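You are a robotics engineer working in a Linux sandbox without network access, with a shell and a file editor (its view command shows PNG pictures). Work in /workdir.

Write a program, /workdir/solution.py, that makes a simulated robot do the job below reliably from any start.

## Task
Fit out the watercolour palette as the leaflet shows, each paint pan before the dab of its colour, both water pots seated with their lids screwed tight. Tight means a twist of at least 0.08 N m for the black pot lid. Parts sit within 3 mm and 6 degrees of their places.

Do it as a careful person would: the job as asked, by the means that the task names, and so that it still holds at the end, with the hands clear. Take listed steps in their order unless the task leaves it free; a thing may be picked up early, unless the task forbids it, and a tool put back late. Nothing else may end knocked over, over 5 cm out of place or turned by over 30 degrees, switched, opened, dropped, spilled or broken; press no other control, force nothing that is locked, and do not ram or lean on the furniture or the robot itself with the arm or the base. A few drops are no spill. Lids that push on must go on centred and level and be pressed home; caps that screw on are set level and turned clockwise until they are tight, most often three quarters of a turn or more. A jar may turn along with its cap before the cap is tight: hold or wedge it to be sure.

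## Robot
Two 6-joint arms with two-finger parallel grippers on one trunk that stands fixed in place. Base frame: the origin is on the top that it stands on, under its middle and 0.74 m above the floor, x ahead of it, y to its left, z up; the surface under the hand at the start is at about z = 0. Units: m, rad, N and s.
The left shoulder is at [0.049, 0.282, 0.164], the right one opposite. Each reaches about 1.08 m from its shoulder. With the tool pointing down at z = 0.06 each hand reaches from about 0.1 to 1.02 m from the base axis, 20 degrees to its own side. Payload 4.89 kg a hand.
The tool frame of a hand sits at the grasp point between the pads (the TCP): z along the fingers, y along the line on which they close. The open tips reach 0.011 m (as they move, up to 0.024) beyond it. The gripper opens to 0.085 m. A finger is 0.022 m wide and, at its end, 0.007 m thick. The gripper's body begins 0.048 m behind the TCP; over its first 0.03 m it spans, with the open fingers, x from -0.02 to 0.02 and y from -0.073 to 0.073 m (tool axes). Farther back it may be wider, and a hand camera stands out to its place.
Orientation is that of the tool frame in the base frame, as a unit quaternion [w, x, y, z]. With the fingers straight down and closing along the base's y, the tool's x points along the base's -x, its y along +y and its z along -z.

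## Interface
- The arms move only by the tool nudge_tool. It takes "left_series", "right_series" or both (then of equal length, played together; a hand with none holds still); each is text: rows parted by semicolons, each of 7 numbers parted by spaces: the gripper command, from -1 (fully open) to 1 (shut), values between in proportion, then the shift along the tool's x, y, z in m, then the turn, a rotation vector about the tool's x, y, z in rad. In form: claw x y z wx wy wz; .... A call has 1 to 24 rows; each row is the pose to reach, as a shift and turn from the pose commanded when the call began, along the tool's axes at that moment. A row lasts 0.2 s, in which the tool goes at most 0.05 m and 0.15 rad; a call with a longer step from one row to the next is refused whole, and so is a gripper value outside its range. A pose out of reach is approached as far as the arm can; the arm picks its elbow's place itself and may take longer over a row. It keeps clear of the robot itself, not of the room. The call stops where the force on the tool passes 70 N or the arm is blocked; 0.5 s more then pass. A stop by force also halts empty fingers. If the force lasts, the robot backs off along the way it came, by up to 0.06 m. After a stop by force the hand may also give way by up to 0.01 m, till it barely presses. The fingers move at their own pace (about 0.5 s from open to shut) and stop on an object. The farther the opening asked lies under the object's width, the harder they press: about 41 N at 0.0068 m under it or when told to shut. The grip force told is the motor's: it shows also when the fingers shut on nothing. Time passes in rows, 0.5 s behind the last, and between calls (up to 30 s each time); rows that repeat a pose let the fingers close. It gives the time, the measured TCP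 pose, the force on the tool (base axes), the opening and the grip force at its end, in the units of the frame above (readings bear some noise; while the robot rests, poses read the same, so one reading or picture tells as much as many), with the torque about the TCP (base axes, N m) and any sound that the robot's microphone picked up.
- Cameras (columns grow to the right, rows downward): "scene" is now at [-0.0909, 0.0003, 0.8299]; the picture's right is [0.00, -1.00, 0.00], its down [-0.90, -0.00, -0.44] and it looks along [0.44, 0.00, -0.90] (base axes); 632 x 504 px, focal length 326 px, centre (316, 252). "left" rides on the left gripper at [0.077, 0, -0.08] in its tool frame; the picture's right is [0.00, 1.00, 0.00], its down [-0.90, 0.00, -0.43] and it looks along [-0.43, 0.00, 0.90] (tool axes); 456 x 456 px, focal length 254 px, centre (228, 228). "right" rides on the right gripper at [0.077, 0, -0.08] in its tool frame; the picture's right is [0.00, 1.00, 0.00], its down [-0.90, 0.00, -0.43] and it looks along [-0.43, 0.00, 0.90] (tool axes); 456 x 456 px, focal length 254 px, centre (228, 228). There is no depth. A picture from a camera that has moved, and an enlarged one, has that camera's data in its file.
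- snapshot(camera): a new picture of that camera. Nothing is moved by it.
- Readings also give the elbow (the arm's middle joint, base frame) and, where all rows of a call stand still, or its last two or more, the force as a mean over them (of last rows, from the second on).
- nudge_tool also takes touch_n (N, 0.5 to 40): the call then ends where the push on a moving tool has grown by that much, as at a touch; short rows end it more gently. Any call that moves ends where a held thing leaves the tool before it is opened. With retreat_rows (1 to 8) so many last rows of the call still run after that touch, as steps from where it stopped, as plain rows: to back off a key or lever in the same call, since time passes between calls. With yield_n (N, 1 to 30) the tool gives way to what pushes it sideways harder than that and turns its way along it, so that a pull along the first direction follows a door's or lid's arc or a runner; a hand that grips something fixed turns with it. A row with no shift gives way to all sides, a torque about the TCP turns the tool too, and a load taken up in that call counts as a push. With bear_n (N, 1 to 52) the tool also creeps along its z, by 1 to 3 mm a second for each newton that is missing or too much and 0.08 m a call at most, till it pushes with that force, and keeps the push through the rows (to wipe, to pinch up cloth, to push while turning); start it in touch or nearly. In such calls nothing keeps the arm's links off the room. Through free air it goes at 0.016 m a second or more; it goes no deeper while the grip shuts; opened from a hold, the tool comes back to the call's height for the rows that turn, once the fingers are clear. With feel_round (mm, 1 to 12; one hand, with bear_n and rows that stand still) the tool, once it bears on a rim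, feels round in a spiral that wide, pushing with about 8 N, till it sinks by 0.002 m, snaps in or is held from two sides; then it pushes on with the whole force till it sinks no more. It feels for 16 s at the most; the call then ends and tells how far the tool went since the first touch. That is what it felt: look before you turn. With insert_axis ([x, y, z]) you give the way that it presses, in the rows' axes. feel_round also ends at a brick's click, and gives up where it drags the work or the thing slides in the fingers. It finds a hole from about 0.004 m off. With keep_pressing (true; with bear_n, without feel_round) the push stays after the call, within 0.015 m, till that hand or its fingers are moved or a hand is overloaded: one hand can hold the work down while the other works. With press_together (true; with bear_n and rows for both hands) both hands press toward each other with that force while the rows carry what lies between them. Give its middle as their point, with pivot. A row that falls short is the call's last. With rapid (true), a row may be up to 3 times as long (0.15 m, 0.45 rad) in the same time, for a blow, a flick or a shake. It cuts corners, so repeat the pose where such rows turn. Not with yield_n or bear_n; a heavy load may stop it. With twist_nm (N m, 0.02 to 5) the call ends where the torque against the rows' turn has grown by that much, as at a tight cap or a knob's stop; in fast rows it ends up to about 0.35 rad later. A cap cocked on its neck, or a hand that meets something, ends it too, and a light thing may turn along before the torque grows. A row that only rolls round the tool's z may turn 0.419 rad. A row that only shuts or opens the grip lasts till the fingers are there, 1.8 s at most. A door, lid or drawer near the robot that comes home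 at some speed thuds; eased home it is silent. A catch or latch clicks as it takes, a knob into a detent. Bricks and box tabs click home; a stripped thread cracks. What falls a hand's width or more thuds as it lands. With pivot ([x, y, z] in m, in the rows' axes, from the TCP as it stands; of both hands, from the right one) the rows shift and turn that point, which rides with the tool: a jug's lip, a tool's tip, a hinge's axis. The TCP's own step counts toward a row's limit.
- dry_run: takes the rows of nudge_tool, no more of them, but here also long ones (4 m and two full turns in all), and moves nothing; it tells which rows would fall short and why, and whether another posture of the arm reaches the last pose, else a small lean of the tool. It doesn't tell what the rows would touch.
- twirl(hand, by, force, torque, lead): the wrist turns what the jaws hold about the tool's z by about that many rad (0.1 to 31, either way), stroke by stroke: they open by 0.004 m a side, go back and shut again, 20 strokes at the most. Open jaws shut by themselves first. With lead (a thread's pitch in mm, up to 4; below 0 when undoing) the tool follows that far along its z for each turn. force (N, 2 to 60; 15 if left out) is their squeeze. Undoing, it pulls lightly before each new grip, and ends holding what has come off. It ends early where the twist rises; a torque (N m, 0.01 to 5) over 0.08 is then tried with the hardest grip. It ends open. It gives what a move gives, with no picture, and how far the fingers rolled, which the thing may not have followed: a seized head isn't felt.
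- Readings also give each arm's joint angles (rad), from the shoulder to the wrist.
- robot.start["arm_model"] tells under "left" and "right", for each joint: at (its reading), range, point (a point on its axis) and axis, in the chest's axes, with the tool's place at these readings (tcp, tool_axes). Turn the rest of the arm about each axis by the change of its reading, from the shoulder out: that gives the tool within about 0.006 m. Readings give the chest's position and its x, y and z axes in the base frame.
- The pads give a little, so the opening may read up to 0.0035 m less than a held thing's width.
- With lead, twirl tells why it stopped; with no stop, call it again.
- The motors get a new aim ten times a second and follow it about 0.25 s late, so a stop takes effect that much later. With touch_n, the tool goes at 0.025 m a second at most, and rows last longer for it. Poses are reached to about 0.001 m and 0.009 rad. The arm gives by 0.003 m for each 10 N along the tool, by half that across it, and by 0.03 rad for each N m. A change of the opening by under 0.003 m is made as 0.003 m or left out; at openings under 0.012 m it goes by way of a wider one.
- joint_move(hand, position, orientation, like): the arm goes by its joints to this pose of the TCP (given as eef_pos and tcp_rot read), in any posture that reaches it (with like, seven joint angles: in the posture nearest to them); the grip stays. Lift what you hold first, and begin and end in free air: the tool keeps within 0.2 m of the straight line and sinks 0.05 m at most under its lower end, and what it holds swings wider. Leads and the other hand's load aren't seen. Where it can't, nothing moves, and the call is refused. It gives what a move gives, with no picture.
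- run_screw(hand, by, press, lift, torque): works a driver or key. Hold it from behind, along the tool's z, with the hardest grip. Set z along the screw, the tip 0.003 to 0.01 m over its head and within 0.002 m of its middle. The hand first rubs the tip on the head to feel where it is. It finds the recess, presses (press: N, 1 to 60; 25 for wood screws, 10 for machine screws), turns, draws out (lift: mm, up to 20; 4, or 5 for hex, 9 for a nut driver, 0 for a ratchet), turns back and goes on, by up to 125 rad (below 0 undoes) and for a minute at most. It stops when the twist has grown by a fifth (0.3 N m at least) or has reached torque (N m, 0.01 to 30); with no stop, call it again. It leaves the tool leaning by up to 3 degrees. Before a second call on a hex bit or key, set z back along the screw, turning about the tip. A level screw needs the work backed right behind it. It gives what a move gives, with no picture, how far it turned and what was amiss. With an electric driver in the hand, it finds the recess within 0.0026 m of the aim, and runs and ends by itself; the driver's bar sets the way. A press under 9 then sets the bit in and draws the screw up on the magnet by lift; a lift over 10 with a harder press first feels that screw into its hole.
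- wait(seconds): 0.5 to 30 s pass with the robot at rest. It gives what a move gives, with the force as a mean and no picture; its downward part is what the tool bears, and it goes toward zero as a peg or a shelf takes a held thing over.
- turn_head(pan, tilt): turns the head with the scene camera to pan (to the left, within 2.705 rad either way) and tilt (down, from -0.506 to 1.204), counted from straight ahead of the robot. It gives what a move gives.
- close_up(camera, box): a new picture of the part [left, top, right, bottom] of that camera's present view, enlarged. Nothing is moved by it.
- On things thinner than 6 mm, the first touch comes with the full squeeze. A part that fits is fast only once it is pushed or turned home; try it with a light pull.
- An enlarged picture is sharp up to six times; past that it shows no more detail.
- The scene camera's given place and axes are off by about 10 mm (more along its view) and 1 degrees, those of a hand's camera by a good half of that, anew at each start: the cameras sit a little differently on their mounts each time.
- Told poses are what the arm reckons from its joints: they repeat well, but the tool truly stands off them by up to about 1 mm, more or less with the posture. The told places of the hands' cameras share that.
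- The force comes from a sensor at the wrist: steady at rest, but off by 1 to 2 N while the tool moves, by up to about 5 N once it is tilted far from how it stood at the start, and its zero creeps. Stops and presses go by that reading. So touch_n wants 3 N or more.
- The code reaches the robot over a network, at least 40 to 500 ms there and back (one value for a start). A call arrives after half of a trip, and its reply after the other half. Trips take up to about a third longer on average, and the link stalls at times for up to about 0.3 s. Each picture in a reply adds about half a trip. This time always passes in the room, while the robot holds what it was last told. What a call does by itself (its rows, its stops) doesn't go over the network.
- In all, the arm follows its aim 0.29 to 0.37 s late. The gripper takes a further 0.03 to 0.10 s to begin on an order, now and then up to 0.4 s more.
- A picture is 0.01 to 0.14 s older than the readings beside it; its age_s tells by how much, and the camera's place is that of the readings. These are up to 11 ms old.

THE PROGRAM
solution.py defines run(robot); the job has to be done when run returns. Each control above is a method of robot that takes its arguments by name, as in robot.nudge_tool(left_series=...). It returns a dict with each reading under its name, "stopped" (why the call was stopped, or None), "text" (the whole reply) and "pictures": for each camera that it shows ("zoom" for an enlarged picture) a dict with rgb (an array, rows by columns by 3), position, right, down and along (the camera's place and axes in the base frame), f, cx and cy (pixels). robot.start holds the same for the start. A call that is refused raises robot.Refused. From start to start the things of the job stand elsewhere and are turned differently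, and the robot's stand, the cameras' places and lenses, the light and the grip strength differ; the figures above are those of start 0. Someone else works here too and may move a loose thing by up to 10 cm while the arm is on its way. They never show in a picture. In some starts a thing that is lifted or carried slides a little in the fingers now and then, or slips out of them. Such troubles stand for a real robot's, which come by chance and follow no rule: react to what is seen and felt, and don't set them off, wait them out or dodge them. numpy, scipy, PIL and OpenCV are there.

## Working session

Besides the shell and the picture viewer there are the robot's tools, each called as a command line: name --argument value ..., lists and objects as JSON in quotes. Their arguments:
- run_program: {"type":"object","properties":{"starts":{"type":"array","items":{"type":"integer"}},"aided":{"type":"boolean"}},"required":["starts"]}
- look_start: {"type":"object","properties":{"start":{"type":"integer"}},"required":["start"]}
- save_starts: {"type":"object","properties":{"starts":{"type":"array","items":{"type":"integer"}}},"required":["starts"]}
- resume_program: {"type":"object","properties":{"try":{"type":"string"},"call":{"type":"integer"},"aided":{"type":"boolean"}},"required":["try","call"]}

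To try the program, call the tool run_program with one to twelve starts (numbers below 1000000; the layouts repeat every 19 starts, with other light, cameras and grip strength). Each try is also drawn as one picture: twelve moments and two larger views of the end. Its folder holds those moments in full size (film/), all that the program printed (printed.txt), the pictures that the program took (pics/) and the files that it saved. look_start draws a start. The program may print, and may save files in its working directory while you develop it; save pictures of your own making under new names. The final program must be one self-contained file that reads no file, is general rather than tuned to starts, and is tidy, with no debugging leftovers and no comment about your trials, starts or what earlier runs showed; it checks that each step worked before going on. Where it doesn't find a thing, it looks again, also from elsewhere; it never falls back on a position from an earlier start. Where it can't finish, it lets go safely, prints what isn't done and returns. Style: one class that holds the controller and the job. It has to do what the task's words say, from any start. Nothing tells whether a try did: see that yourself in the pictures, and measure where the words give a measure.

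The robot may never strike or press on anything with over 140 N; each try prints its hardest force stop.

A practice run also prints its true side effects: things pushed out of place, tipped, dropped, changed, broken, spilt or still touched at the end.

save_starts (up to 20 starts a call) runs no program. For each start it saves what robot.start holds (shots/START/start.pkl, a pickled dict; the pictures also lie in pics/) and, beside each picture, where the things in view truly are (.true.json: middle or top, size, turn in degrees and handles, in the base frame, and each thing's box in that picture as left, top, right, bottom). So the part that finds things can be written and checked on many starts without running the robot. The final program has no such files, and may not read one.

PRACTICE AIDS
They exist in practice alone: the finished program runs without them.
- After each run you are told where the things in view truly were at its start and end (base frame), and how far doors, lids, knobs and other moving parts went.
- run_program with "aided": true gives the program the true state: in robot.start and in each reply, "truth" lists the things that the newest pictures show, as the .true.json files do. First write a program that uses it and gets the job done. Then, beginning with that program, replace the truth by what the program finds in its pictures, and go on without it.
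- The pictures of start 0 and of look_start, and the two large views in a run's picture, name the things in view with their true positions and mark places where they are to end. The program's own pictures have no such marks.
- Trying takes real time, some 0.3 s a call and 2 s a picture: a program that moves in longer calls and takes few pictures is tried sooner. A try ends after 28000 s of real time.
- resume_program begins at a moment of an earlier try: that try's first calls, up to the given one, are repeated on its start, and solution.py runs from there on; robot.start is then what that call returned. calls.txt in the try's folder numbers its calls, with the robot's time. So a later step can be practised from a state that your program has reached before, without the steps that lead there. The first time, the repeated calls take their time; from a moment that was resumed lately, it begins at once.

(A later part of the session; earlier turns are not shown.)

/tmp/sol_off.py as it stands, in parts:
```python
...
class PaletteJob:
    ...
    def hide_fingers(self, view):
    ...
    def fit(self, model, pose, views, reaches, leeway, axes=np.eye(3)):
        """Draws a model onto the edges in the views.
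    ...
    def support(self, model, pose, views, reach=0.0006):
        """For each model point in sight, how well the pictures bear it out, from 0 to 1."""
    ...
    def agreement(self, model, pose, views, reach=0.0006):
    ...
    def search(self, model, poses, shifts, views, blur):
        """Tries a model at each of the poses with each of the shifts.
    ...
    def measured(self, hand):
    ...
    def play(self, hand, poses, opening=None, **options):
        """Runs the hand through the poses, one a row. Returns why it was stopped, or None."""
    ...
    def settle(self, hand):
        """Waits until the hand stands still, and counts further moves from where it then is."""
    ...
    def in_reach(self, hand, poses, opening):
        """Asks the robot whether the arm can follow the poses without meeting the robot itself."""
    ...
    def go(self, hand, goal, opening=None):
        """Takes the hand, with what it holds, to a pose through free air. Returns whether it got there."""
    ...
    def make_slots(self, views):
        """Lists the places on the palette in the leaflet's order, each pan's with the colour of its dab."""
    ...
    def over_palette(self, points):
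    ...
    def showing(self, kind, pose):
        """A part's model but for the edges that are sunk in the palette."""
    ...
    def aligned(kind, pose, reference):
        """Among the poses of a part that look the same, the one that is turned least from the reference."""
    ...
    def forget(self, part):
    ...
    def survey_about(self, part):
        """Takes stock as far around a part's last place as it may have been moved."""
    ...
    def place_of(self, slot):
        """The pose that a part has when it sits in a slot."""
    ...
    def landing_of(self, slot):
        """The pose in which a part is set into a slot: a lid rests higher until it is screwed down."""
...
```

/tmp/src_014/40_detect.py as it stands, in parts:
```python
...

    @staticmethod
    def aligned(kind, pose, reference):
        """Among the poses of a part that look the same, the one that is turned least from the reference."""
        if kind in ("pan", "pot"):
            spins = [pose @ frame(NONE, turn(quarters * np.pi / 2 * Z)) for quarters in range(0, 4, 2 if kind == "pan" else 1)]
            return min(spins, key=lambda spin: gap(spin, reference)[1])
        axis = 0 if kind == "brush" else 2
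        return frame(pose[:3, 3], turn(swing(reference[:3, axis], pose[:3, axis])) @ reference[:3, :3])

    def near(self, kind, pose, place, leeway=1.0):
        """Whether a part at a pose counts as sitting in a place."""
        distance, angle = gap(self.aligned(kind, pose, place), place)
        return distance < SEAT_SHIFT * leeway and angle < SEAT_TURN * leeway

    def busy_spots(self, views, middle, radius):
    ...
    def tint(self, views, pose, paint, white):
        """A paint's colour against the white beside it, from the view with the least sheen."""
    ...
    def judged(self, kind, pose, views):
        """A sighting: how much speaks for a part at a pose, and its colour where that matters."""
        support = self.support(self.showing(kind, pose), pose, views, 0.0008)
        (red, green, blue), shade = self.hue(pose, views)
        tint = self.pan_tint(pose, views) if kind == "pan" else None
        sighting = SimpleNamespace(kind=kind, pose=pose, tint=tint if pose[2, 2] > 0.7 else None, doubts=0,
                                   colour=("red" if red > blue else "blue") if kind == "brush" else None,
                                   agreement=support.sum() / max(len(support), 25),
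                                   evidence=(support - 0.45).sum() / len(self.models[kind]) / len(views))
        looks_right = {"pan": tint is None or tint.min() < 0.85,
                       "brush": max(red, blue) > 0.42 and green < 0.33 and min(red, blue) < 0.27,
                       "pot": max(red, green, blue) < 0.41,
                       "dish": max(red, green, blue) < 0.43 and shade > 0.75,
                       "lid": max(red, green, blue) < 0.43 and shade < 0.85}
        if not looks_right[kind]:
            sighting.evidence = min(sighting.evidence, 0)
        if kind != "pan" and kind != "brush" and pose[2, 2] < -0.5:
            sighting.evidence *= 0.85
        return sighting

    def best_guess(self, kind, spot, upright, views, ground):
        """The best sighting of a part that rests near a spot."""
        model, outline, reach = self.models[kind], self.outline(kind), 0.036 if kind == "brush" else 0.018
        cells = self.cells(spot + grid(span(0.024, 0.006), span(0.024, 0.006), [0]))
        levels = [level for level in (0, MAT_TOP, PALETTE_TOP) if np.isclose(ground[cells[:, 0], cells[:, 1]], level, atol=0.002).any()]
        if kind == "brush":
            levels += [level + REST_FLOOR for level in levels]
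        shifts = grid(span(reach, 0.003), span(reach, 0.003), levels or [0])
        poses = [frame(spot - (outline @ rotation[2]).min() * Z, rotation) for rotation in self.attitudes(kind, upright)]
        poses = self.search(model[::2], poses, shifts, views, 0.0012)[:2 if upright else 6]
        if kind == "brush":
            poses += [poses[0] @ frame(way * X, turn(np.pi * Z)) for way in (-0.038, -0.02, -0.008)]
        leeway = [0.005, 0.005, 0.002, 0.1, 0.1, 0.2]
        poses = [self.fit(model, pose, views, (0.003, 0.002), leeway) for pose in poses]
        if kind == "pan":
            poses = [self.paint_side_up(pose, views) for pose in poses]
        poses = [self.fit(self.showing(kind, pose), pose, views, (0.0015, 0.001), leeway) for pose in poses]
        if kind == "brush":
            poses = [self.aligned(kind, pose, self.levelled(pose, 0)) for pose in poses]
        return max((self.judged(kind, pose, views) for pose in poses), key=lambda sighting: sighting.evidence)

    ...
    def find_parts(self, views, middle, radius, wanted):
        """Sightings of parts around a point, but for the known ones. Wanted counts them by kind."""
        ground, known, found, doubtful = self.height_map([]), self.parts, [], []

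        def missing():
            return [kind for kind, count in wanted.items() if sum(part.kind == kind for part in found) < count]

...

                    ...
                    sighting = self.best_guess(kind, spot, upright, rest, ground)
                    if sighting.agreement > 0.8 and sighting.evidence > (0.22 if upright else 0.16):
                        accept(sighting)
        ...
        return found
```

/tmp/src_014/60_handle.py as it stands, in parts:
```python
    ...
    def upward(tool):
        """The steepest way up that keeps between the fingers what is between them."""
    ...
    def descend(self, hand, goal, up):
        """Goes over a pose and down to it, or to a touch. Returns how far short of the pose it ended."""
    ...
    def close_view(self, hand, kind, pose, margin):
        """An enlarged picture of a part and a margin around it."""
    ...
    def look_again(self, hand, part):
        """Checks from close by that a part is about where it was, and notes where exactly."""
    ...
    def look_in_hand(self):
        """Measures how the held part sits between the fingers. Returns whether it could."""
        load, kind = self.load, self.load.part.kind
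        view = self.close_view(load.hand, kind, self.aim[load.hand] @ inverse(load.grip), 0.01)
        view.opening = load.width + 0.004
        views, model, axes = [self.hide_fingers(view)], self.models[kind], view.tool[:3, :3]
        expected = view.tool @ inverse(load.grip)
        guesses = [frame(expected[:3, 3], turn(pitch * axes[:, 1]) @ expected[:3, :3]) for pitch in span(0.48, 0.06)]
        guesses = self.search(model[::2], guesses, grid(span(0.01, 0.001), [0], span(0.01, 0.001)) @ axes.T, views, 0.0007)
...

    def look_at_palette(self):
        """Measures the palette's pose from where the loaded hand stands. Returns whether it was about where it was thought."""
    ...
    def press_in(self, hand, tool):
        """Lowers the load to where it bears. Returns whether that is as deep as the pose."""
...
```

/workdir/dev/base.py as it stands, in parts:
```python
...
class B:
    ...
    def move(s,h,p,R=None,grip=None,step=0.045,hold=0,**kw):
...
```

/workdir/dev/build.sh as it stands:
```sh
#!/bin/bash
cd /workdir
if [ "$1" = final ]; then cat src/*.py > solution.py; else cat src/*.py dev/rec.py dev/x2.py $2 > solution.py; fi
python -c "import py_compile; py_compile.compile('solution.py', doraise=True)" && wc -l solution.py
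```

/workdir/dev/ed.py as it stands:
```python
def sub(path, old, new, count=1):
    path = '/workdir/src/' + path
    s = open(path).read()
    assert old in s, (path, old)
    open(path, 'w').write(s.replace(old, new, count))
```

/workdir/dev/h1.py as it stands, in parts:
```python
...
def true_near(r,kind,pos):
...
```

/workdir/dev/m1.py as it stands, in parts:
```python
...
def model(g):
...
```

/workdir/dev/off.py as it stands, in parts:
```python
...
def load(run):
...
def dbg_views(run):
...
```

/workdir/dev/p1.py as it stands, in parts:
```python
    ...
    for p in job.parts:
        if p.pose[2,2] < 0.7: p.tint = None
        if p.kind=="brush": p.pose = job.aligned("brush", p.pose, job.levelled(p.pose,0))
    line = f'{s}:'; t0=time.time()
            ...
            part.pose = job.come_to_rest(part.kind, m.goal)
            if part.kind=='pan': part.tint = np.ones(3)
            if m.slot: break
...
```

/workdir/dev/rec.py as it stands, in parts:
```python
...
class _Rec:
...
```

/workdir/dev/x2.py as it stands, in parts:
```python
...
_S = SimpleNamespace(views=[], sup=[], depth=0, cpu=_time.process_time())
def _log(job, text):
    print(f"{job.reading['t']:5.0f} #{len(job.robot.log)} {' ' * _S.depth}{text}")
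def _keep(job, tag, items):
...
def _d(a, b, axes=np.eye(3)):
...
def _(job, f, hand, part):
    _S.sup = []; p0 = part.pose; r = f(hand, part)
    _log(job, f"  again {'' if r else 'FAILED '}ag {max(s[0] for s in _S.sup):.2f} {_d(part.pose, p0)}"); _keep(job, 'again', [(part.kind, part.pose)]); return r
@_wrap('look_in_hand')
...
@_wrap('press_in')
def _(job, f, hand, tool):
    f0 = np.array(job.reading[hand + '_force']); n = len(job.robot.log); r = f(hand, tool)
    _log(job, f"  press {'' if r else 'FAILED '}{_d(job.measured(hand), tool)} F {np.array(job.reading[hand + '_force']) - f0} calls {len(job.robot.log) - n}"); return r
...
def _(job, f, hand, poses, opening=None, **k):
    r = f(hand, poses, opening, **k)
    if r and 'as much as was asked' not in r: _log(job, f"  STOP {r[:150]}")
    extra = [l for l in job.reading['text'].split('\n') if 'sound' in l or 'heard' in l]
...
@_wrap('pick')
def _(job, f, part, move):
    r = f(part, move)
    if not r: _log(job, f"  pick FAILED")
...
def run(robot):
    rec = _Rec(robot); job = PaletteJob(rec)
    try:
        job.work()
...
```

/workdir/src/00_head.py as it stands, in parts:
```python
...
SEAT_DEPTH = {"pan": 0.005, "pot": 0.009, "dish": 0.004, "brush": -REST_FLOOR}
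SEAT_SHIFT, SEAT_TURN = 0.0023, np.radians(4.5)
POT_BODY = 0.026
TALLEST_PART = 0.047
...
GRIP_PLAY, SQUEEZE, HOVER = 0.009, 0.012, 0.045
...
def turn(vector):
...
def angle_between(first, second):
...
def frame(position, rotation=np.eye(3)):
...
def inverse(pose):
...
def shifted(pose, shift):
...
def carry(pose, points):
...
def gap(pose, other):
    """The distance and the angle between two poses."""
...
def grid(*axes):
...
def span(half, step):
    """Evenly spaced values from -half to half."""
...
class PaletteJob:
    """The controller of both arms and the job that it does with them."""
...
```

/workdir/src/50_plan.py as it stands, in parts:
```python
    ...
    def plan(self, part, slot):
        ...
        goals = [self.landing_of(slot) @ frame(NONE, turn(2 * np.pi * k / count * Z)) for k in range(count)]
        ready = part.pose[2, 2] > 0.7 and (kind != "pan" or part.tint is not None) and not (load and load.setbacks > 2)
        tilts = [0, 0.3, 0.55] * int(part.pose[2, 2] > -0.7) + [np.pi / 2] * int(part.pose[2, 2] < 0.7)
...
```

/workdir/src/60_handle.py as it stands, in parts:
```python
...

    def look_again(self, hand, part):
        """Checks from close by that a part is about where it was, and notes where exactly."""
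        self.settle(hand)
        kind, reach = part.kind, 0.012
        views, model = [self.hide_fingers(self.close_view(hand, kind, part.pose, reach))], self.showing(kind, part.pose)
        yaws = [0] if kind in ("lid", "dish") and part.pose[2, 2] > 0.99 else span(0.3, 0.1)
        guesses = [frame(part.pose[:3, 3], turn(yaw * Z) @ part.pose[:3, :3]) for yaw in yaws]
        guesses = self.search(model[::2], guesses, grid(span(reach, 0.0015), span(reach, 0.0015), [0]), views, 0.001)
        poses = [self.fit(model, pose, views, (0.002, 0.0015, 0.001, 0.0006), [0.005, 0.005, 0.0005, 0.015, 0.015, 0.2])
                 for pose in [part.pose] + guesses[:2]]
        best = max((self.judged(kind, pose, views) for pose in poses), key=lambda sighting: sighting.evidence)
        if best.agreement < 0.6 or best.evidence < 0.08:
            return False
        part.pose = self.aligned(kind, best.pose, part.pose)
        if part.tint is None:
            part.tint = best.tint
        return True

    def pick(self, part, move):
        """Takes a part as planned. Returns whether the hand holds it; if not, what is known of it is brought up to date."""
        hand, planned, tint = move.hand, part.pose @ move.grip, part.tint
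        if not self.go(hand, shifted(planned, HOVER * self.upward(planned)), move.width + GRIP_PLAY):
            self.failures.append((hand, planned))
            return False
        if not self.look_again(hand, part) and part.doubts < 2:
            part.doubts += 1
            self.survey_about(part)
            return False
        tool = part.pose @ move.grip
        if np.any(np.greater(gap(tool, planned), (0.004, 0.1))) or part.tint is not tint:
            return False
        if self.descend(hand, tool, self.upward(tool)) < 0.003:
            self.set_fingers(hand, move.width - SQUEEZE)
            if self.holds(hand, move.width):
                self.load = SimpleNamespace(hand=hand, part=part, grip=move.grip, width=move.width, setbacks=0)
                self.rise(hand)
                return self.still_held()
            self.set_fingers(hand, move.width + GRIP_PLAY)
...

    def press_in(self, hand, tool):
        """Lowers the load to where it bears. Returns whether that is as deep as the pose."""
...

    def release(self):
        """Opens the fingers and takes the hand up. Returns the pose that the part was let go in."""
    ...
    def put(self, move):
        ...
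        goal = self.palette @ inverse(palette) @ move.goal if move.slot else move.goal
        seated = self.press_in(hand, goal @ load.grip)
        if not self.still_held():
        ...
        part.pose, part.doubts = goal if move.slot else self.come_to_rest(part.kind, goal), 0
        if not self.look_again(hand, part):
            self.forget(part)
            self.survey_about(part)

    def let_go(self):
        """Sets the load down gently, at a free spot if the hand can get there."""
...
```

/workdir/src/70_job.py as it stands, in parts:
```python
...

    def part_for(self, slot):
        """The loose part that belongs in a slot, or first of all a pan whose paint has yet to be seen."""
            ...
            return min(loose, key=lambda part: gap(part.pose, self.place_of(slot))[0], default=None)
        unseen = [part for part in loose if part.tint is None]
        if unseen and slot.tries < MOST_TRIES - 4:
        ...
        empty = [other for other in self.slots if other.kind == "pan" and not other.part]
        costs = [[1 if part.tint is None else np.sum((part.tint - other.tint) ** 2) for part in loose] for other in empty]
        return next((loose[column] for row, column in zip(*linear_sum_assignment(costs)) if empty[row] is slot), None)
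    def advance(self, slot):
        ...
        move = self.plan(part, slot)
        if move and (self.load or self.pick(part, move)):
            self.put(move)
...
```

```bash
cd /workdir; cat > /tmp/e5.py <<'EOF'
exec(open('/workdir/dev/ed.py').read())
s=open('/workdir/src/60_handle.py').read()
old=s[s.index('        guesses = [frame(expected[:3, 3], turn(pitch * axes[:, 1])'):s.index('    def look_at_palette')]
sub('60_handle.py', old, '''        pitched = [frame(expected[:3, 3], turn(pitch * axes[:, 1]) @ expected[:3, :3]) for pitch in span(0.48, 0.06)]
        poses, scores = [], []
        for sideways, handicap in ((0, 0), (0.01, 0.12)):
            shifts = grid(span(sideways, 0.001), [0], span(0.01, 0.001)) @ axes.T
            leeway = [0.0001 + 0.3 * sideways, 0.001, 0.002, 0.015, 0.08, 0.015]
            for guess in [expected] + self.search(model[::2], pitched, shifts, views, 0.0007)[:2]:
                poses.append(self.fit(model, guess, views, (0.0015, 0.001, 0.0006, 0.0004), leeway, axes))
                scores.append(self.agreement(model, poses[-1], views, 0.0004) - handicap + 0.04 * (guess is expected))
        if max(scores) < 0.4:
            return False
        load.grip = inverse(self.aligned(kind, poses[np.argmax(scores)], expected)) @ view.tool
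        return True

''')
sub('60_handle.py', '''        """Measures how the held part sits between the fingers. Returns whether it could."""''', '''        """Measures how the held part sits between the fingers. Returns whether it could.

        One view tells little about distance, so a slide along the fingers is believed sooner than one across them.
        """''')
EOF
python /tmp/e5.py; cat > dev/h4.py <<'EOF'
__name__='x'; exec(open('/workdir/dev/h1.py').read())
import collections
E=collections.defaultdict(list)
for run in sys.argv[1:]:
    d,job,vs=dbg_views('runs/'+run); prev=None
    for v in vs:
        if v.tag not in('held','again'): continue
        kind,pose=v.items[0]; t=true_near(d['log'][v.call-1][2],kind,pose[:3,3])
        if v.tag=='again': prev=(pose,v.call,t); continue
        if t is None or prev is None: continue
        g=[r for n,kw,r in d['log'][prev[1]:v.call] if n=='nudge_tool' and 'touch_n' in kw]
        if not g: continue
        r=g[0]; h=v.camera; w,x,y,z=r[h+'_tcp_rot']; T=frame(r[h+'_eef_pos'],Rotation.from_quat([x,y,z,w]).as_matrix())
        grip=inverse(prev[0])@T; pt=prev[2]; prev=None
        job.load=SimpleNamespace(hand=h,part=SimpleNamespace(kind=kind),grip=grip,width=v.opening-0.004)
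        job.close_view=lambda *a:v; job.hide_fingers=lambda v:v
        ok=job.look_in_hand()
        now=carry(inverse(v.tool),np.array(t['centre'])); est=inverse(job.load.grip)[:3,3]; old=carry(inverse(v.tool),pose[:3,3]); pri=inverse(grip)[:3,3]
        E[kind].append(np.r_[est-now,old-now,pri-now]*1000)
        if np.abs(est-now).max()>0.0015 or np.abs(pri-now).max()>0.002: print(run,v.call,kind,ok,'new',(est-now)*1000,'old',(old-now)*1000,'prior',(pri-now)*1000)
np.set_printoptions(precision=2)
for k,e in E.items(): print(k,len(e),'median',np.median(e,0),'\n     rms',np.sqrt(np.mean(np.square(e),0)))
EOF
export OMP_NUM_THREADS=1 OPENBLAS_NUM_THREADS=1; python dev/h4.py 014_start{0,1,3,5,13,15}
```

```text
014_start0 396 pan True new [-1.  -0.4  1.8] old [-1.5 -0.5  2.1] prior [-1.   0.1  2.1]
014_start0 415 pan True new [-1.3  0.6  2. ] old [-0.4  0.4  1. ] prior [-1.3  0.4  1.2]
014_start1 259 pan True new [-1.7  0.2  2.3] old [-2.3  0.1  3.3] prior [-1.7  0.6 -2.2]
014_start1 429 pan True new [-1.5  0.3  1.8] old [-2.1  0.2  2.6] prior [-1.5  0.3 -1.4]
014_start3 96 pan True new [-1.2 -0.2  1.1] old [-1.1 -0.4  1.1] prior [-1.2  1.2  2.3]
014_start3 201 pan True new [-1.5 -0.6  0.9] old [-1.2 -0.7  0.5] prior [-1.6 -0.4 -0.7]
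014_start3 288 pan True new [-0.9 -0.4  2.4] old [-1.5 -0.3  1.7] prior [-0.9  0.2 -0.1]
014_start3 326 pan True new [-0.2 -1.1 -1.7] old [-1.  -0.2 -0.2] prior [-0.2 -0.4 -1.3]
014_start5 281 pan True new [0.1 0.8 2.4] old [-1.   0.9  2.3] prior [0.1 0.8 0.8]
014_start13 136 pan True new [-0.8 -2.   0.8] old [-1.6 -2.   2.1] prior [-0.8 -2.1 -0.7]
014_start13 158 pan True new [-0.  -1.7  1. ] old [-0.5 -1.8  1.7] prior [-0.  -1.6  0.3]
014_start13 179 pan True new [-0.2 -2.5  1. ] old [-0.9 -2.1  2. ] prior [-0.2 -2.5  1.1]
014_start13 199 pan True new [-0.7 -2.   0.5] old [-1.3 -1.6  1.3] prior [-0.7 -2.1  0. ]
014_start13 219 pan True new [-0.5 -2.   1.6] old [-0.3 -1.8  1.3] prior [-0.5 -2.2 -0.6]
014_start13 448 pan True new [-0.1 -0.7  2.5] old [ 0.  -0.7  2.4] prior [ 1.2 -0.7  1.7]
014_start13 470 pan True new [-2.3  1.2  2.2] old [-1.9  1.2  1.8] prior [-2.3  1.5  1. ]
014_start13 490 pan True new [-1.9 -1.6  2. ] old [-0.7 -1.5  0.7] prior [-1.9 -1.8  0.3]
014_start13 520 pan True new [ 0.  -1.7  1. ] old [ 0.  -1.6  1. ] prior [ 0.  -2.3  0.8]
014_start13 569 pan True new [ 0.1 -1.6  0.4] old [-0.6 -1.8  1.4] prior [ 0.1 -1.1 -0.2]
014_start15 493 pan True new [-1.3  1.1  1.8] old [-1.9  1.   2.7] prior [-1.2  1.1  1. ]
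014_start15 512 pan True new [-0.5  1.6 -0.5] old [-2.3  1.1  1.5] prior [-0.5  1.3  0.5]
pan 86 median [-0.27  0.22  0.29 -1.18  0.21  1.51 -0.26  0.33  0.43] 
     rms [0.77 0.88 0.97 1.57 0.84 1.77 0.78 0.89 0.8 ]
pot 12 median [ 0.11 -0.02  0.53  0.   -0.02  0.58  0.12 -0.16  0.48] 
     rms [0.51 0.73 0.78 0.5  0.74 0.84 0.51 0.57 0.58]
dish 9 median [ 0.24  0.52 -0.22  0.91  0.45 -1.11  0.24  0.4  -0.63] 
     rms [0.41 0.74 0.4  0.95 0.74 0.98 0.4  0.83 0.61]
```

```bash
cd /workdir; cat > dev/h5.py <<'EOF'
__name__='x'; exec(open('/workdir/dev/h1.py').read())
import collections
E=collections.defaultdict(list)
for run in sys.argv[1:]:
    d,job,vs=dbg_views('runs/'+run); job.make_slots([]); pal=job.palette
    for v in vs:
        if v.tag=='palette': job.palette=v.items[0][1]
        if v.tag!='again': continue
        kind,pose=v.items[0]; t=true_near(d['log'][v.call-1][2],kind,pose[:3,3])
        if not job.over_palette(pose[:3,3]): continue
        slot=min((s for s in job.slots if s.kind==kind),key=lambda s:gap(job.place_of(s),pose)[0]); place=job.landing_of(slot)
        g=job.aligned(kind,place,pose); model=job.showing(kind,g); out=[]
        for lee in ([0.005,0.005,0.0005,0.015,0.015,0.2],[0.005,0.005,0.003,0.2,0.2,0.2]):
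            q=job.fit(model,g,[v],(0.002,0.002,0.0015,0.001,0.0006),lee)
            out.append((job.agreement(model,q,[v],0.0008),job.agreement(model,q,[v],0.0004),np.degrees(angle_between(q[:3,2],Z)),(q-place)[2,3]*1000,np.linalg.norm((q-place)[:2,3])*1000))
        row=np.r_[out[0],out[1]]; tt=t and (t.get('tilt'),t['centre'][2])
        good=t is None or (t.get('tilt',0) or 0)<2
        E[kind,good].append(row)
        if not good or row[7]>2.5 or row[0]<0.85: print(run,v.call,kind,tt,np.round(row,2).tolist())
np.set_printoptions(precision=2)
for k,e in E.items(): print(k,len(e),'\n  min',np.min(e,0),'\n  med',np.median(e,0),'\n  max',np.max(e,0))
EOF
export OMP_NUM_THREADS=1 OPENBLAS_NUM_THREADS=1; python dev/h5.py 014_start{0,1,3,5,13,15}
```

```text
014_start0 445 pot (0, 0.03) [0.84, 0.82, 0.23, -0.2, 0.18, 0.84, 0.82, 0.5, -0.49, 0.39]
014_start0 465 pot (0, 0.03) [0.79, 0.72, 0.03, -0.24, 0.73, 0.79, 0.72, 0.18, -0.63, 0.49]
014_start0 539 lid None [0.93, 0.84, 0.85, 0.45, 0.21, 0.94, 0.88, 3.95, 0.66, 0.2]
014_start0 688 dish (0, 0.024) [0.76, 0.6, 0.57, -0.18, 0.31, 0.77, 0.7, 1.33, -0.05, 0.32]
014_start1 535 lid None [0.92, 0.8, 0.36, 0.18, 0.38, 0.95, 0.87, 3.76, 1.61, 1.04]
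014_start1 587 lid None [0.92, 0.69, 0.8, 0.18, 0.46, 0.93, 0.88, 3.91, 1.75, 0.83]
014_start1 645 brush None [0.98, 0.96, 0.21, -0.04, 0.44, 0.98, 0.96, 3.94, -0.4, 0.23]
014_start1 705 dish (0, 0.024) [0.8, 0.72, 0.59, -0.23, 0.65, 0.81, 0.74, 0.9, -0.22, 0.66]
014_start3 277 pan (16, 0.025) [0.69, 0.66, 0.07, 0.21, 0.87, 0.7, 0.7, 7.35, 1.35, 1.54]
014_start3 436 pot (0, 0.03) [0.84, 0.8, 0.25, -0.09, 0.05, 0.84, 0.82, 0.97, -0.2, 0.26]
014_start3 456 lid None [0.91, 0.83, 0.56, 0.27, 0.59, 0.93, 0.84, 3.36, 1.28, 0.98]
014_start3 564 brush None [0.95, 0.91, 0.27, -0.24, 0.8, 0.96, 0.91, 5.44, -1.59, 0.1]
014_start3 610 brush None [0.96, 0.93, 0.19, -0.04, 0.52, 0.96, 0.93, 2.68, 0.12, 0.58]
014_start3 660 dish None [0.89, 0.85, 3.07, 1.28, 0.55, 0.89, 0.85, 4.13, 1.56, 0.49]
014_start3 720 dish (5, 0.026) [0.93, 0.8, 2.65, 1.45, 0.75, 0.93, 0.86, 4.64, 1.77, 0.54]
014_start3 748 pan (15, 0.025) [0.7, 0.69, 0.01, 0.05, 0.79, 0.99, 0.99, 15.82, 0.7, 1.0]
014_start5 465 lid None [0.95, 0.8, 0.51, 0.01, 0.41, 0.95, 0.88, 3.3, 0.56, 0.48]
014_start5 531 lid None [0.93, 0.74, 0.66, 0.1, 0.21, 0.95, 0.86, 3.97, 1.25, 0.6]
014_start5 613 brush None [0.98, 0.98, 0.44, -0.05, 0.83, 0.98, 0.97, 3.62, 0.61, 0.79]
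014_start5 735 dish (5, 0.026) [0.77, 0.62, 2.23, 1.01, 1.32, 0.83, 0.73, 4.13, 1.76, 0.69]
014_start13 620 pot (0, 0.03) [0.77, 0.76, 0.48, -0.19, 0.87, 0.77, 0.76, 1.11, -0.53, 0.59]
014_start13 639 pot (0, 0.03) [0.79, 0.77, 0.56, -0.22, 0.09, 0.79, 0.75, 1.18, -0.67, 0.44]
014_start13 767 lid None [0.91, 0.77, 0.49, -0.14, 0.31, 0.95, 0.85, 2.84, -0.12, 0.11]
014_start13 892 dish (0, 0.024) [0.84, 0.81, 0.52, -0.27, 0.34, 0.84, 0.81, 0.59, -0.41, 0.27]
014_start15 542 pot (0, 0.03) [0.83, 0.81, 0.32, -0.13, 0.18, 0.84, 0.82, 0.87, -0.34, 0.4]
014_start15 561 pot (0, 0.03) [0.84, 0.77, 0.03, -0.25, 0.3, 0.84, 0.77, 0.27, -0.6, 0.06]
014_start15 580 lid None [0.94, 0.8, 0.78, -0.14, 0.34, 0.95, 0.89, 3.78, 0.99, 0.69]
014_start15 632 lid None [0.93, 0.78, 0.63, -0.23, 0.5, 0.93, 0.87, 3.13, 0.11, 0.54]
014_start15 701 brush None [0.97, 0.94, 0.43, -0.13, 0.13, 0.97, 0.96, 5.16, -1.36, 0.41]
014_start15 794 dish (0, 0.024) [0.85, 0.79, 0.44, -0.24, 0.53, 0.85, 0.8, 0.49, -0.35, 0.57]
('pan', True) 70 
  min [ 0.96  0.95  0.19 -0.36  0.05  0.96  0.95  0.34 -0.94  0.04] 
  med [ 0.99  0.99  0.37 -0.23  0.38  0.99  0.99  0.86 -0.62  0.39] 
  max [ 0.99  0.99  0.62 -0.07  0.81  0.99  0.99  1.5  -0.1   0.74]
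('pot', True) 12 
  min [ 0.77  0.72  0.03 -0.38  0.05  0.77  0.72  0.18 -0.79  0.06] 
  med [ 0.84  0.82  0.27 -0.24  0.34  0.84  0.82  0.59 -0.62  0.39] 
  max [ 0.95  0.94  0.56 -0.09  0.87  0.95  0.94  1.18 -0.2   0.59]
('lid', True) 12 
  min [ 0.91  0.69  0.36 -0.23  0.05  0.93  0.79  0.46 -0.12  0.11] 
  med [0.93 0.8  0.69 0.18 0.36 0.94 0.87 3.33 1.26 0.76] 
  max [0.95 0.89 0.86 0.45 0.65 0.95 0.92 3.97 3.28 1.78]
('brush', True) 12 
  min [ 0.94  0.85  0.19 -0.43  0.13  0.92  0.85  0.79 -2.23  0.1 ] 
  med [ 0.96  0.93  0.38 -0.11  0.73  0.96  0.93  2.04 -0.55  0.64] 
  max [ 0.98  0.98  0.86 -0.    1.35  0.98  0.97  5.44  0.61  1.46]
('dish', True) 10 
  min [ 0.76  0.6   0.33 -0.36  0.24  0.77  0.7   0.22 -0.59  0.18] 
  med [ 0.86  0.8   0.52 -0.24  0.46  0.87  0.8   0.63 -0.31  0.39] 
  max [0.9  0.9  3.07 1.28 0.68 0.9  0.89 4.13 1.56 0.66]
('pan', False) 2 
  min [0.69 0.66 0.01 0.05 0.79 0.7  0.7  7.35 0.7  1.  ] 
  med [ 0.69  0.67  0.04  0.13  0.83  0.85  0.85 11.58  1.02  1.27] 
  max [ 0.7   0.69  0.07  0.21  0.87  0.99  0.99 15.82  1.35  1.54]
('dish', False) 2 
  min [0.77 0.62 2.23 1.01 0.75 0.83 0.73 4.13 1.76 0.54] 
  med [0.85 0.71 2.44 1.23 1.04 0.88 0.79 4.38 1.76 0.61] 
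  max [0.93 0.8  2.65 1.45 1.32 0.93 0.86 4.64 1.77 0.69]
```

```bash
cd /workdir; cat > /tmp/e6.py <<'EOF'
exec(open('/workdir/dev/ed.py').read())
sub('00_head.py', '''SEAT_SHIFT, SEAT_TURN = 0.0023, np.radians(4.5)
''', '''SEAT_SHIFT, SEAT_TURN, SEAT_TILT = 0.0023, np.radians(4.5), np.radians(2.8)
POCKETED = ("pan", "pot", "dish")
''')
sub('40_detect.py', '''        return distance < SEAT_SHIFT * leeway and angle < SEAT_TURN * leeway
''', '''        tilt = angle_between(pose[:3, 2], Z) if kind in POCKETED else 0
        return max(distance / SEAT_SHIFT, angle / SEAT_TURN, tilt / SEAT_TILT) < leeway
''')
s=open('/workdir/src/40_detect.py').read()
old=s[s.index('        sighting = SimpleNamespace(kind=kind, pose=pose, tint='):s.index('    def best_guess')]
sub('40_detect.py', old, '''        plausible = {"pan": tint is None or tint.min() < 0.85,
                     "brush": max(red, blue) > 0.42 and green < 0.33 and min(red, blue) < 0.27,
                     "pot": max(red, green, blue) < 0.41,
                     "dish": max(red, green, blue) < 0.43 and shade > 0.75,
                     "lid": max(red, green, blue) < 0.43 and shade < 0.85}[kind]
        likelihood = 0.85 if kind not in ("pan", "brush") and pose[2, 2] < -0.5 else 1
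        return SimpleNamespace(
            kind=kind, pose=pose, plausible=plausible, doubts=0, agreement=support.sum() / max(len(support), 25),
            evidence=likelihood * (support - 0.45).sum() / len(self.models[kind]) / len(views),
            tints=[tint] if tint is not None and plausible and pose[2, 2] > 0.7 else [],
            colour=("red" if red > blue else "blue") if kind == "brush" else None)

''')
sub('40_detect.py', '''for pose in poses), key=lambda sighting: sighting.evidence)''', '''for pose in poses), key=lambda sighting: (sighting.plausible, sighting.evidence))''')
sub('40_detect.py', '''                    if sighting.agreement > 0.8 and''', '''                    if not sighting.plausible:
                        continue
                    if sighting.agreement > 0.8 and''')
sub('50_plan.py', '''(kind != "pan" or part.tint is not None)''', '''(kind != "pan" or part.tints)''')
sub('70_job.py', '''    def part_for(self, slot):''', '''    @staticmethod
    def mismatch(part, slot):
        """How unlike a pan's paint and a dab are. Hue counts more than brightness, which sheen changes."""
        if not part.tints:
            return 1
        paint, dab = (tint / max(tint.max(), 1) for tint in (np.median(part.tints, axis=0), slot.tint))
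        return np.sum((paint - dab - 0.67 * np.mean(paint - dab)) ** 2)

    def part_for(self, slot):''')
sub('70_job.py', '''if part.tint is None]''', '''if not part.tints]''')
sub('70_job.py', '''[[1 if part.tint is None else np.sum((part.tint - other.tint) ** 2) for part in loose]''', '''[[self.mismatch(part, other) for part in loose]''')

s=open('/workdir/src/60_handle.py').read()
old=s[s.index('    def look_again'):s.index('        if self.descend(hand, tool, self.upward(tool)) < 0.003:')]
sub('60_handle.py', old, '''    def look_again(self, hand, part):
        """Checks from close by that a part is about where it was, and notes where exactly."""
        self.settle(hand)
        kind, reach = part.kind, 0.012
        views, model = [self.hide_fingers(self.close_view(hand, kind, part.pose, reach))], self.showing(kind, part.pose)
        yaws = [0] if kind in ("lid", "dish") and part.pose[2, 2] > 0.99 else span(0.3, 0.1)
        guesses = [frame(part.pose[:3, 3], turn(yaw * Z) @ part.pose[:3, :3]) for yaw in yaws]
        guesses = self.search(model[::2], guesses, grid(span(reach, 0.0015), span(reach, 0.0015), [0]), views, 0.001)
        in_pocket = kind in POCKETED and self.over_palette(part.pose[:3, 3])
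        leeway = [0.005, 0.005, 0.002, 0.15, 0.15, 0.2] if in_pocket else [0.005, 0.005, 0.0005, 0.015, 0.015, 0.2]
        poses = [self.fit(model, pose, views, (0.002, 0.002, 0.0015, 0.001, 0.0006), leeway) for pose in [part.pose] + guesses[:2]]
        best = max((self.judged(kind, pose, views) for pose in poses), key=lambda sighting: sighting.evidence)
        if best.agreement < (0.85 if in_pocket and kind == "pan" else 0.6) or best.evidence < 0.08:
            return False
        if kind == "pan" and best.pose[2, 2] > 0.7 and not part.tints + best.tints:
            return False
        part.pose = self.aligned(kind, best.pose, part.pose)
        part.tints += best.tints
        return True

    def pick(self, part, move, slot):
        """Takes a part for a slot as planned. Returns whether the hand holds it; if not, what is known of it is brought up to date."""
        hand, planned, known = move.hand, part.pose @ move.grip, bool(part.tints)
        if not self.go(hand, shifted(planned, HOVER * self.upward(planned)), move.width + GRIP_PLAY):
            self.failures.append((hand, planned))
            return False
        if not self.look_again(hand, part) and part.doubts < 2:
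            part.doubts += 1
            self.survey_about(part)
            return False
        tool = part.pose @ move.grip
        if np.any(np.greater(gap(tool, planned), (0.004, 0.1))) or bool(part.tints) != known or self.part_for(slot) is not part:
            return False
        if not self.in_reach(hand, [tool], move.width + GRIP_PLAY):
            self.failures.append((hand, tool))
            return False
''')
sub('70_job.py', 'self.pick(part, move))', 'self.pick(part, move, slot))')

s=open('/workdir/src/60_handle.py').read()
old=s[s.index('    def press_in'):s.index('    def release')]
sub('60_handle.py', old, '''    def press_in(self, hand, tool, pocket):
        """Lowers the load to where it bears, and feels for its pocket if it has one. Returns whether it got as deep as the pose."""
        if self.descend(hand, shifted(tool, 0.013 * Z), Z) > 0.003:
            return False
        self.settle(hand)
        goal, height = shifted(tool, -0.003 * Z), np.inf
        for _ in range(3):
            before, height = height, self.descend(hand, goal, Z) - 0.003
            if height < 0.0003 or before - height < 0.0003:
                break
            goal = frame((*self.aim[hand][:2, 3], goal[2, 3]), self.aim[hand][:3, :3])
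        if pocket and height > 0.0008:
            self.play(hand, [self.aim[hand]] * 2, bear_n=8, feel_round=3, insert_axis=(-self.aim[hand][2, :3]).tolist())
            self.settle(hand)
            height = (self.aim[hand] - tool)[2, 3]
        return height < 0.0022

''')
sub('60_handle.py', '''seated = self.press_in(hand, goal @ load.grip)''', '''seated = self.press_in(hand, goal @ load.grip, move.slot and part.kind != "brush")''')
sub('60_handle.py', '''        if not self.look_again(hand, part):
            self.forget(part)
            self.survey_about(part)

    def let_go''', '''        if not self.look_again(hand, part):
            self.forget(part)
            self.survey_about(part)

    def let_go''')
x=open('/workdir/dev/x2.py').read()
x=x.replace('''def _(job, f, hand, tool):
    f0 = np.array(job.reading[hand + '_force']); n = len(job.robot.log); r = f(hand, tool)''','''def _(job, f, hand, tool, *a):
    f0 = np.array(job.reading[hand + '_force']); n = len(job.robot.log); r = f(hand, tool, *a)''')
x=x.replace('''def _(job, f, part, move):
    r = f(part, move)''','''def _(job, f, *a):
    r = f(*a)''')
x=x.replace('''    r = f(hand, poses, opening, **k)
''','''    p0 = job.measured(hand); t0 = job.reading['t']; r = f(hand, poses, opening, **k)
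    if 'feel_round' in k: _log(job, f"  FEEL {job.reading['t'] - t0:.1f}s {_d(job.measured(hand), p0)} " + str([l for l in job.reading['text'].split(chr(10)) if not l.startswith(('left_', 'right_', 'chest', 'head', 't:', 'Picture', 'picture'))][:3])[:300])
''')
x=x.replace('''_log(job, f"  again {'' if r else 'FAILED '}ag {max(s[0] for s in _S.sup):.2f} {_d(part.pose, p0)}")''','''_log(job, f"  again {'' if r else 'FAILED '}ag {max(s[0] for s in _S.sup):.2f} {_d(part.pose, p0)}")''')
open('/workdir/dev/x2.py','w').write(x)
p=open('/workdir/dev/p1.py').read()
p=p.replace("        if p.pose[2,2] < 0.7: p.tint = None\n","        p.tints = [] if p.pose[2,2] < 0.7 or p.tint is None else [p.tint]\n").replace("part.tint = np.ones(3)","part.tints = [np.ones(3)]")
open('/workdir/dev/p1.py','w').write(p)
EOF
python /tmp/e6.py; grep -n "\.tint\b" src/*.py; dev/build.sh; export OMP_NUM_THREADS=1 OPENBLAS_NUM_THREADS=1; python dev/p1.py 1 | cut -c1-400
```

```text
src/30_setup.py:92:        if any(slot.kind == "pan" and slot.tint is None for slot in self.slots) or not self.calibrate("right"):
src/30_setup.py:115:            tint = self.tint(views, self.palette @ frame((x, y + DAB_OFFSET, 0)), dab, strip)
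src/40_detect.py:75:        return self.tint(views, pose, grid(span(0.006, 0.002), span(0.01, 0.002), [0.007]), rim)
src/70_job.py:9:        paint, dab = (tint / max(tint.max(), 1) for tint in (np.median(part.tints, axis=0), slot.tint))
1776 solution.py
1: [paint pan 2 l c1.9 w32 lean 1/0 STAGE tilt 90] [paint pan 2 l c1.3 w32 lean 40/33 STAGE tilt 17] [paint pan 3 l c1.7 w21 lean 19/20 STAGE tilt 0] [red brush r c0.1 w12 lean 14/14] [blue brush r c0.1 w12 lean 14/14] [mixing dish 1 r c0.9 w50 lean 12/10] 8s
```

```bash
cd /workdir; python - <<'EOF'
x=open('/workdir/dev/x2.py').read()
x=x.replace('''    print(f"{job.reading['t']:5.0f} #{len(job.robot.log)} {' ' * _S.depth}{text}")''','''    print(f"{job.reading['t']:5.0f} #{len(job.robot.log)} {' ' * _S.depth}{text}", file=_S.file, flush=True)''')
x=x.replace('''    rec = _Rec(robot); job = PaletteJob(rec)
''','''    rec = _Rec(robot); job = PaletteJob(rec); _S.file = open('log.txt', 'w')
''')
open('/workdir/dev/x2.py','w').write(x)
EOF
dev/build.sh
```

```text
1776 solution.py
```

run_program --starts '[3,5,13,15]' --aided true

```text
start 3: the program ran to its end; ended at 972 s after 713 calls; force stops 0; side effects: none; picture: runs/016_start3/film.png
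truly, at the start (base frame, m): studio palette middle [0.358, 0.022, 0.018], turned -179.0 degrees; yellow paint pan middle [0.449, 0.433, 0.014], turned -19.0 degrees; orange paint pan middle [0.327, 0.222, 0.017], turned 39.0 degrees; red paint pan middle [0.192, 0.223, 0.012], turned 5.0 degrees; pink paint pan middle [0.321, 0.366, 0.017], turned 146.0 degrees; purple paint pan middle [0.407, 0.363, 0.017], turned 93.0 degrees; blue paint pan middle [0.344, 0.438, 0.011], turned -84.0 degrees; teal paint pan middle [0.517, 0.306, 0.011], turned -9.0 degrees; beige paint pan middle [0.331, 0.281, 0.017], turned 48.0 degrees; brown paint pan middle [0.357, 0.168, 0.017], turned -128.0 degrees; grey paint pan middle [0.472, 0.367, 0.017], turned -90.0 degrees; black paint pan middle [0.251, 0.269, 0.017], turned 83.0 degrees; square water pot middle [0.428, -0.236, 0.028], turned -80.0 degrees; white mixing dish middle [0.488, -0.421, 0.015], turned -100.0 degrees; square water pot middle [0.367, -0.313, 0.028], turned 75.0 degrees; white mixing dish middle [0.356, -0.459, 0.016], turned 68.0 degrees
truly, at the end (base frame, m): studio palette middle [0.354, 0.014, 0.018], turned -178.0 degrees; yellow paint pan middle [0.484, -0.053, 0.023], turned 2.0 degrees; orange paint pan middle [0.451, -0.054, 0.023], turned 2.0 degrees; red paint pan middle [0.418, -0.055, 0.023], turned 2.0 degrees; pink paint pan middle [0.385, -0.057, 0.023], turned -178.0 degrees; purple paint pan middle [0.353, -0.058, 0.023], turned 2.0 degrees; blue paint pan middle [0.32, -0.059, 0.023], turned -178.0 degrees; teal paint pan middle [0.482, 0.007, 0.023], turned 2.0 degrees; green paint pan middle [0.449, 0.006, 0.023], turned 2.0 degrees; beige paint pan middle [0.416, 0.005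, 0.023], turned 2.0 degrees; brown paint pan middle [0.383, 0.003, 0.023], turned -178.0 degrees; grey paint pan middle [0.35, 0.002, 0.023], turned -178.0 degrees; black paint pan middle [0.317, 0.001, 0.023], turned 2.0 degrees; square water pot middle [0.245, -0.064, 0.03], turned -88.0 degrees; white mixing dish middle [0.307, 0.084, 0.024], turned -40.0 degrees; square water pot middle [0.242, 0.006, 0.03], turned -178.0 degrees
The palette is fitted out.
cpu 52 tries [2, 2, 3, 2, 2, 2, 2, 5, 2, 2, 2, 2, 2, 4, 2, 2, 2, 2, 2, 3]

start 5: the program ran to its end; ended at 885 s after 673 calls; force stops 0; side effects: none; picture: runs/016_start5/film.png
truly, at the start (base frame, m): studio palette middle [0.29, -0.022, 0.018], turned -86.0 degrees; yellow paint pan middle [0.479, 0.174, 0.017], turned 128.0 degrees; orange paint pan middle [0.484, 0.269, 0.017], turned 168.0 degrees; red paint pan middle [0.38, 0.402, 0.017], turned 88.0 degrees; pink paint pan middle [0.463, 0.42, 0.017], turned 167.0 degrees; purple paint pan middle [0.347, 0.254, 0.017], turned 88.0 degrees; teal paint pan middle [0.289, 0.267, 0.017], turned 161.0 degrees; green paint pan middle [0.42, 0.148, 0.008], turned 89.0 degrees; beige paint pan middle [0.363, 0.342, 0.017], turned -36.0 degrees; brown paint pan middle [0.317, 0.17, 0.017], turned -132.0 degrees; grey paint pan middle [0.526, 0.403, 0.011], turned 162.0 degrees; black paint pan middle [0.428, 0.361, 0.017], turned -95.0 degrees; square water pot middle [0.451, -0.338, 0.028], turned 80.0 degrees; white mixing dish middle [0.465, -0.439, 0.017], turned -45.0 degrees; square water pot middle [0.325, -0.335, 0.028], turned -75.0 degrees; white mixing dish middle [0.213, -0.461, 0.018], turned 50.0 degrees
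truly, at the end (base frame, m): studio palette middle [0.289, -0.022, 0.018], turned -86.0 degrees; yellow paint pan middle [0.352, 0.11, 0.023], turned 94.0 degrees; orange paint pan middle [0.354, 0.077, 0.023], turned 94.0 degrees; red paint pan middle [0.357, 0.044, 0.023], turned -86.0 degrees; pink paint pan middle [0.359, 0.012, 0.023], turned 94.0 degrees; purple paint pan middle [0.361, -0.021, 0.023], turned 94.0 degrees; blue paint pan middle [0.363, -0.054, 0.023], turned 94.0 degrees; teal paint pan middle [0.292, 0.107, 0.023], turned 94.0 degrees; green paint pan middle [0.295, 0.073, 0.023], turned 94.0 degrees; beige paint pan middle [0.297, 0.04, 0.023], turned -87.0 degrees; brown paint pan middle [0.299, 0.008, 0.023], turned 93.0 degrees; grey paint pan middle [0.301, -0.025, 0.023], turned 94.0 degrees; black paint pan middle [0.303, -0.058, 0.023], turned 94.0 degrees; square water pot middle [0.3, -0.134, 0.03], turned 93.0 degrees; white mixing dish middle [0.224, -0.136, 0.024], turned 19.0 degrees; square water pot middle [0.37, -0.129, 0.03], turned -87.0 degrees
The palette is fitted out.
cpu 48 tries [3, 2, 2, 2, 2, 3, 2, 2, 2, 2, 2, 2, 2, 2, 2, 2, 2, 2, 5, 2]

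start 13: the program ran to its end; ended at 1055 s after 809 calls; force stops 0; side effects: none; picture: runs/016_start13/film.png
truly, at the start (base frame, m): studio palette middle [0.379, -0.02, 0.018], turned 88.0 degrees; yellow paint pan middle [0.369, 0.262, 0.017], turned 168.0 degrees; orange paint pan middle [0.487, 0.178, 0.017], turned 121.0 degrees; red paint pan middle [0.398, 0.435, 0.008], turned -97.0 degrees; pink paint pan middle [0.502, 0.291, 0.017], turned -43.0 degrees; purple paint pan middle [0.373, 0.348, 0.017], turned 134.0 degrees; blue paint pan middle [0.318, 0.212, 0.017], turned 123.0 degrees; teal paint pan middle [0.209, 0.434, 0.008], turned -83.0 degrees; green paint pan middle [0.224, 0.384, 0.017], turned -84.0 degrees; beige paint pan middle [0.454, 0.244, 0.017], turned 109.0 degrees; brown paint pan middle [0.499, 0.401, 0.017], turned 139.0 degrees; grey paint pan middle [0.447, 0.305, 0.017], turned 131.0 degrees; black paint pan middle [0.379, 0.205, 0.017], turned 74.0 degrees; square water pot middle [0.465, -0.265, 0.028], turned 61.0 degrees; white mixing dish middle [0.441, -0.461, 0.018], turned -77.0 degrees; square water pot middle [0.312, -0.4, 0.028], turned -179.0 degrees
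truly, at the end (base frame, m): studio palette middle [0.374, -0.023, 0.018], turned 87.0 degrees; yellow paint pan middle [0.297, -0.147, 0.023], turned 87.0 degrees; orange paint pan middle [0.298, -0.114, 0.023], turned 87.0 degrees; red paint pan middle [0.3, -0.081, 0.023], turned 87.0 degrees; pink paint pan middle [0.302, -0.048, 0.023], turned -93.0 degrees; purple paint pan middle [0.303, -0.015, 0.023], turned 87.0 degrees; blue paint pan middle [0.304, 0.018, 0.023], turned 88.0 degrees; teal paint pan middle [0.357, -0.15, 0.023], turned -92.0 degrees; green paint pan middle [0.358, -0.117, 0.023], turned -92.0 degrees; beige paint pan middle [0.36, -0.084, 0.023], turned 88.0 degrees; brown paint pan middle [0.361, -0.051, 0.023], turned 87.0 degrees; grey paint pan middle [0.363, -0.018, 0.023], turned 87.0 degrees; black paint pan middle [0.364, 0.015, 0.023], turned -93.0 degrees; square water pot middle [0.305, 0.092, 0.03], turned 177.0 degrees; white mixing dish middle [0.449, 0.018, 0.024], turned 7.0 degrees; square water pot middle [0.375, 0.089, 0.03], turned -94.0 degrees
The palette is fitted out.
cpu 78 tries [4, 2, 2, 2, 2, 2, 5, 4, 2, 2, 2, 2, 3, 4, 2, 2, 2, 2, 2, 2]

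start 15: the program ran to its end; ended at 933 s after 712 calls; force stops 0; side effects: none; picture: runs/016_start15/film.png
truly, at the start (base frame, m): studio palette middle [0.289, 0.113, 0.018], turned -8.0 degrees; yellow paint pan middle [0.377, 0.453, 0.017], turned -36.0 degrees; pink paint pan middle [0.459, 0.516, 0.015], turned -118.0 degrees; teal paint pan middle [0.176, 0.415, 0.017], turned -42.0 degrees; green paint pan middle [0.161, 0.287, 0.017], turned 52.0 degrees; beige paint pan middle [0.461, 0.412, 0.014], turned 79.0 degrees; brown paint pan middle [0.257, 0.388, 0.017], turned -139.0 degrees; grey paint pan middle [0.395, 0.304, 0.017], turned -4.0 degrees; black paint pan middle [0.226, 0.309, 0.017], turned -74.0 degrees; square water pot middle [0.343, -0.17, 0.028], turned 26.0 degrees; white mixing dish middle [0.362, -0.315, 0.018], turned -92.0 degrees; square water pot middle [0.413, -0.203, 0.028], turned -39.0 degrees; white mixing dish middle [0.283, -0.341, 0.018], turned 91.0 degrees; red watercolour brush middle [0.151, -0.217, 0.023], turned -92.0 degrees; blue watercolour brush middle [0.2, -0.234, 0.023], turned -92.0 degrees; black pot lid middle [0.25, -0.146, 0.016], turned -123.0 degrees
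truly, at the end (base frame, m): studio palette middle [0.284, 0.113, 0.018], turned -8.0 degrees; yellow paint pan middle [0.168, 0.203, 0.023], turned -8.0 degrees; orange paint pan middle [0.201, 0.198, 0.023], turned 172.0 degrees; red paint pan middle [0.234, 0.193, 0.023], turned -8.0 degrees; pink paint pan middle [0.266, 0.188, 0.023], turned 172.0 degrees; purple paint pan middle [0.299, 0.183, 0.023], turned -8.0 degrees; blue paint pan middle [0.332, 0.179, 0.023], turned -8.0 degrees; teal paint pan middle [0.16, 0.144, 0.023], turned -8.0 degrees; green paint pan middle [0.192, 0.139, 0.023], turned 172.0 degrees; beige paint pan middle [0.225, 0.134, 0.023], turned -8.0 degrees; brown paint pan middle [0.258, 0.129, 0.023], turned 172.0 degrees; grey paint pan middle [0.29, 0.125, 0.023], turned -8.0 degrees; black paint pan middle [0.322, 0.12, 0.023], turned -8.0 degrees; square water pot middle [0.406, 0.17, 0.03], turned 81.0 degrees; white mixing dish middle [0.318, 0.036, 0.024], turned -43.0 degrees; square water pot middle [0.396, 0.101, 0.03], turned -10.0 degrees
The palette is fitted out.
cpu 50 tries [2, 2, 3, 2, 2, 2, 6, 3, 2, 4, 2, 3, 2, 2, 2, 2, 2, 2, 2, 2]
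```

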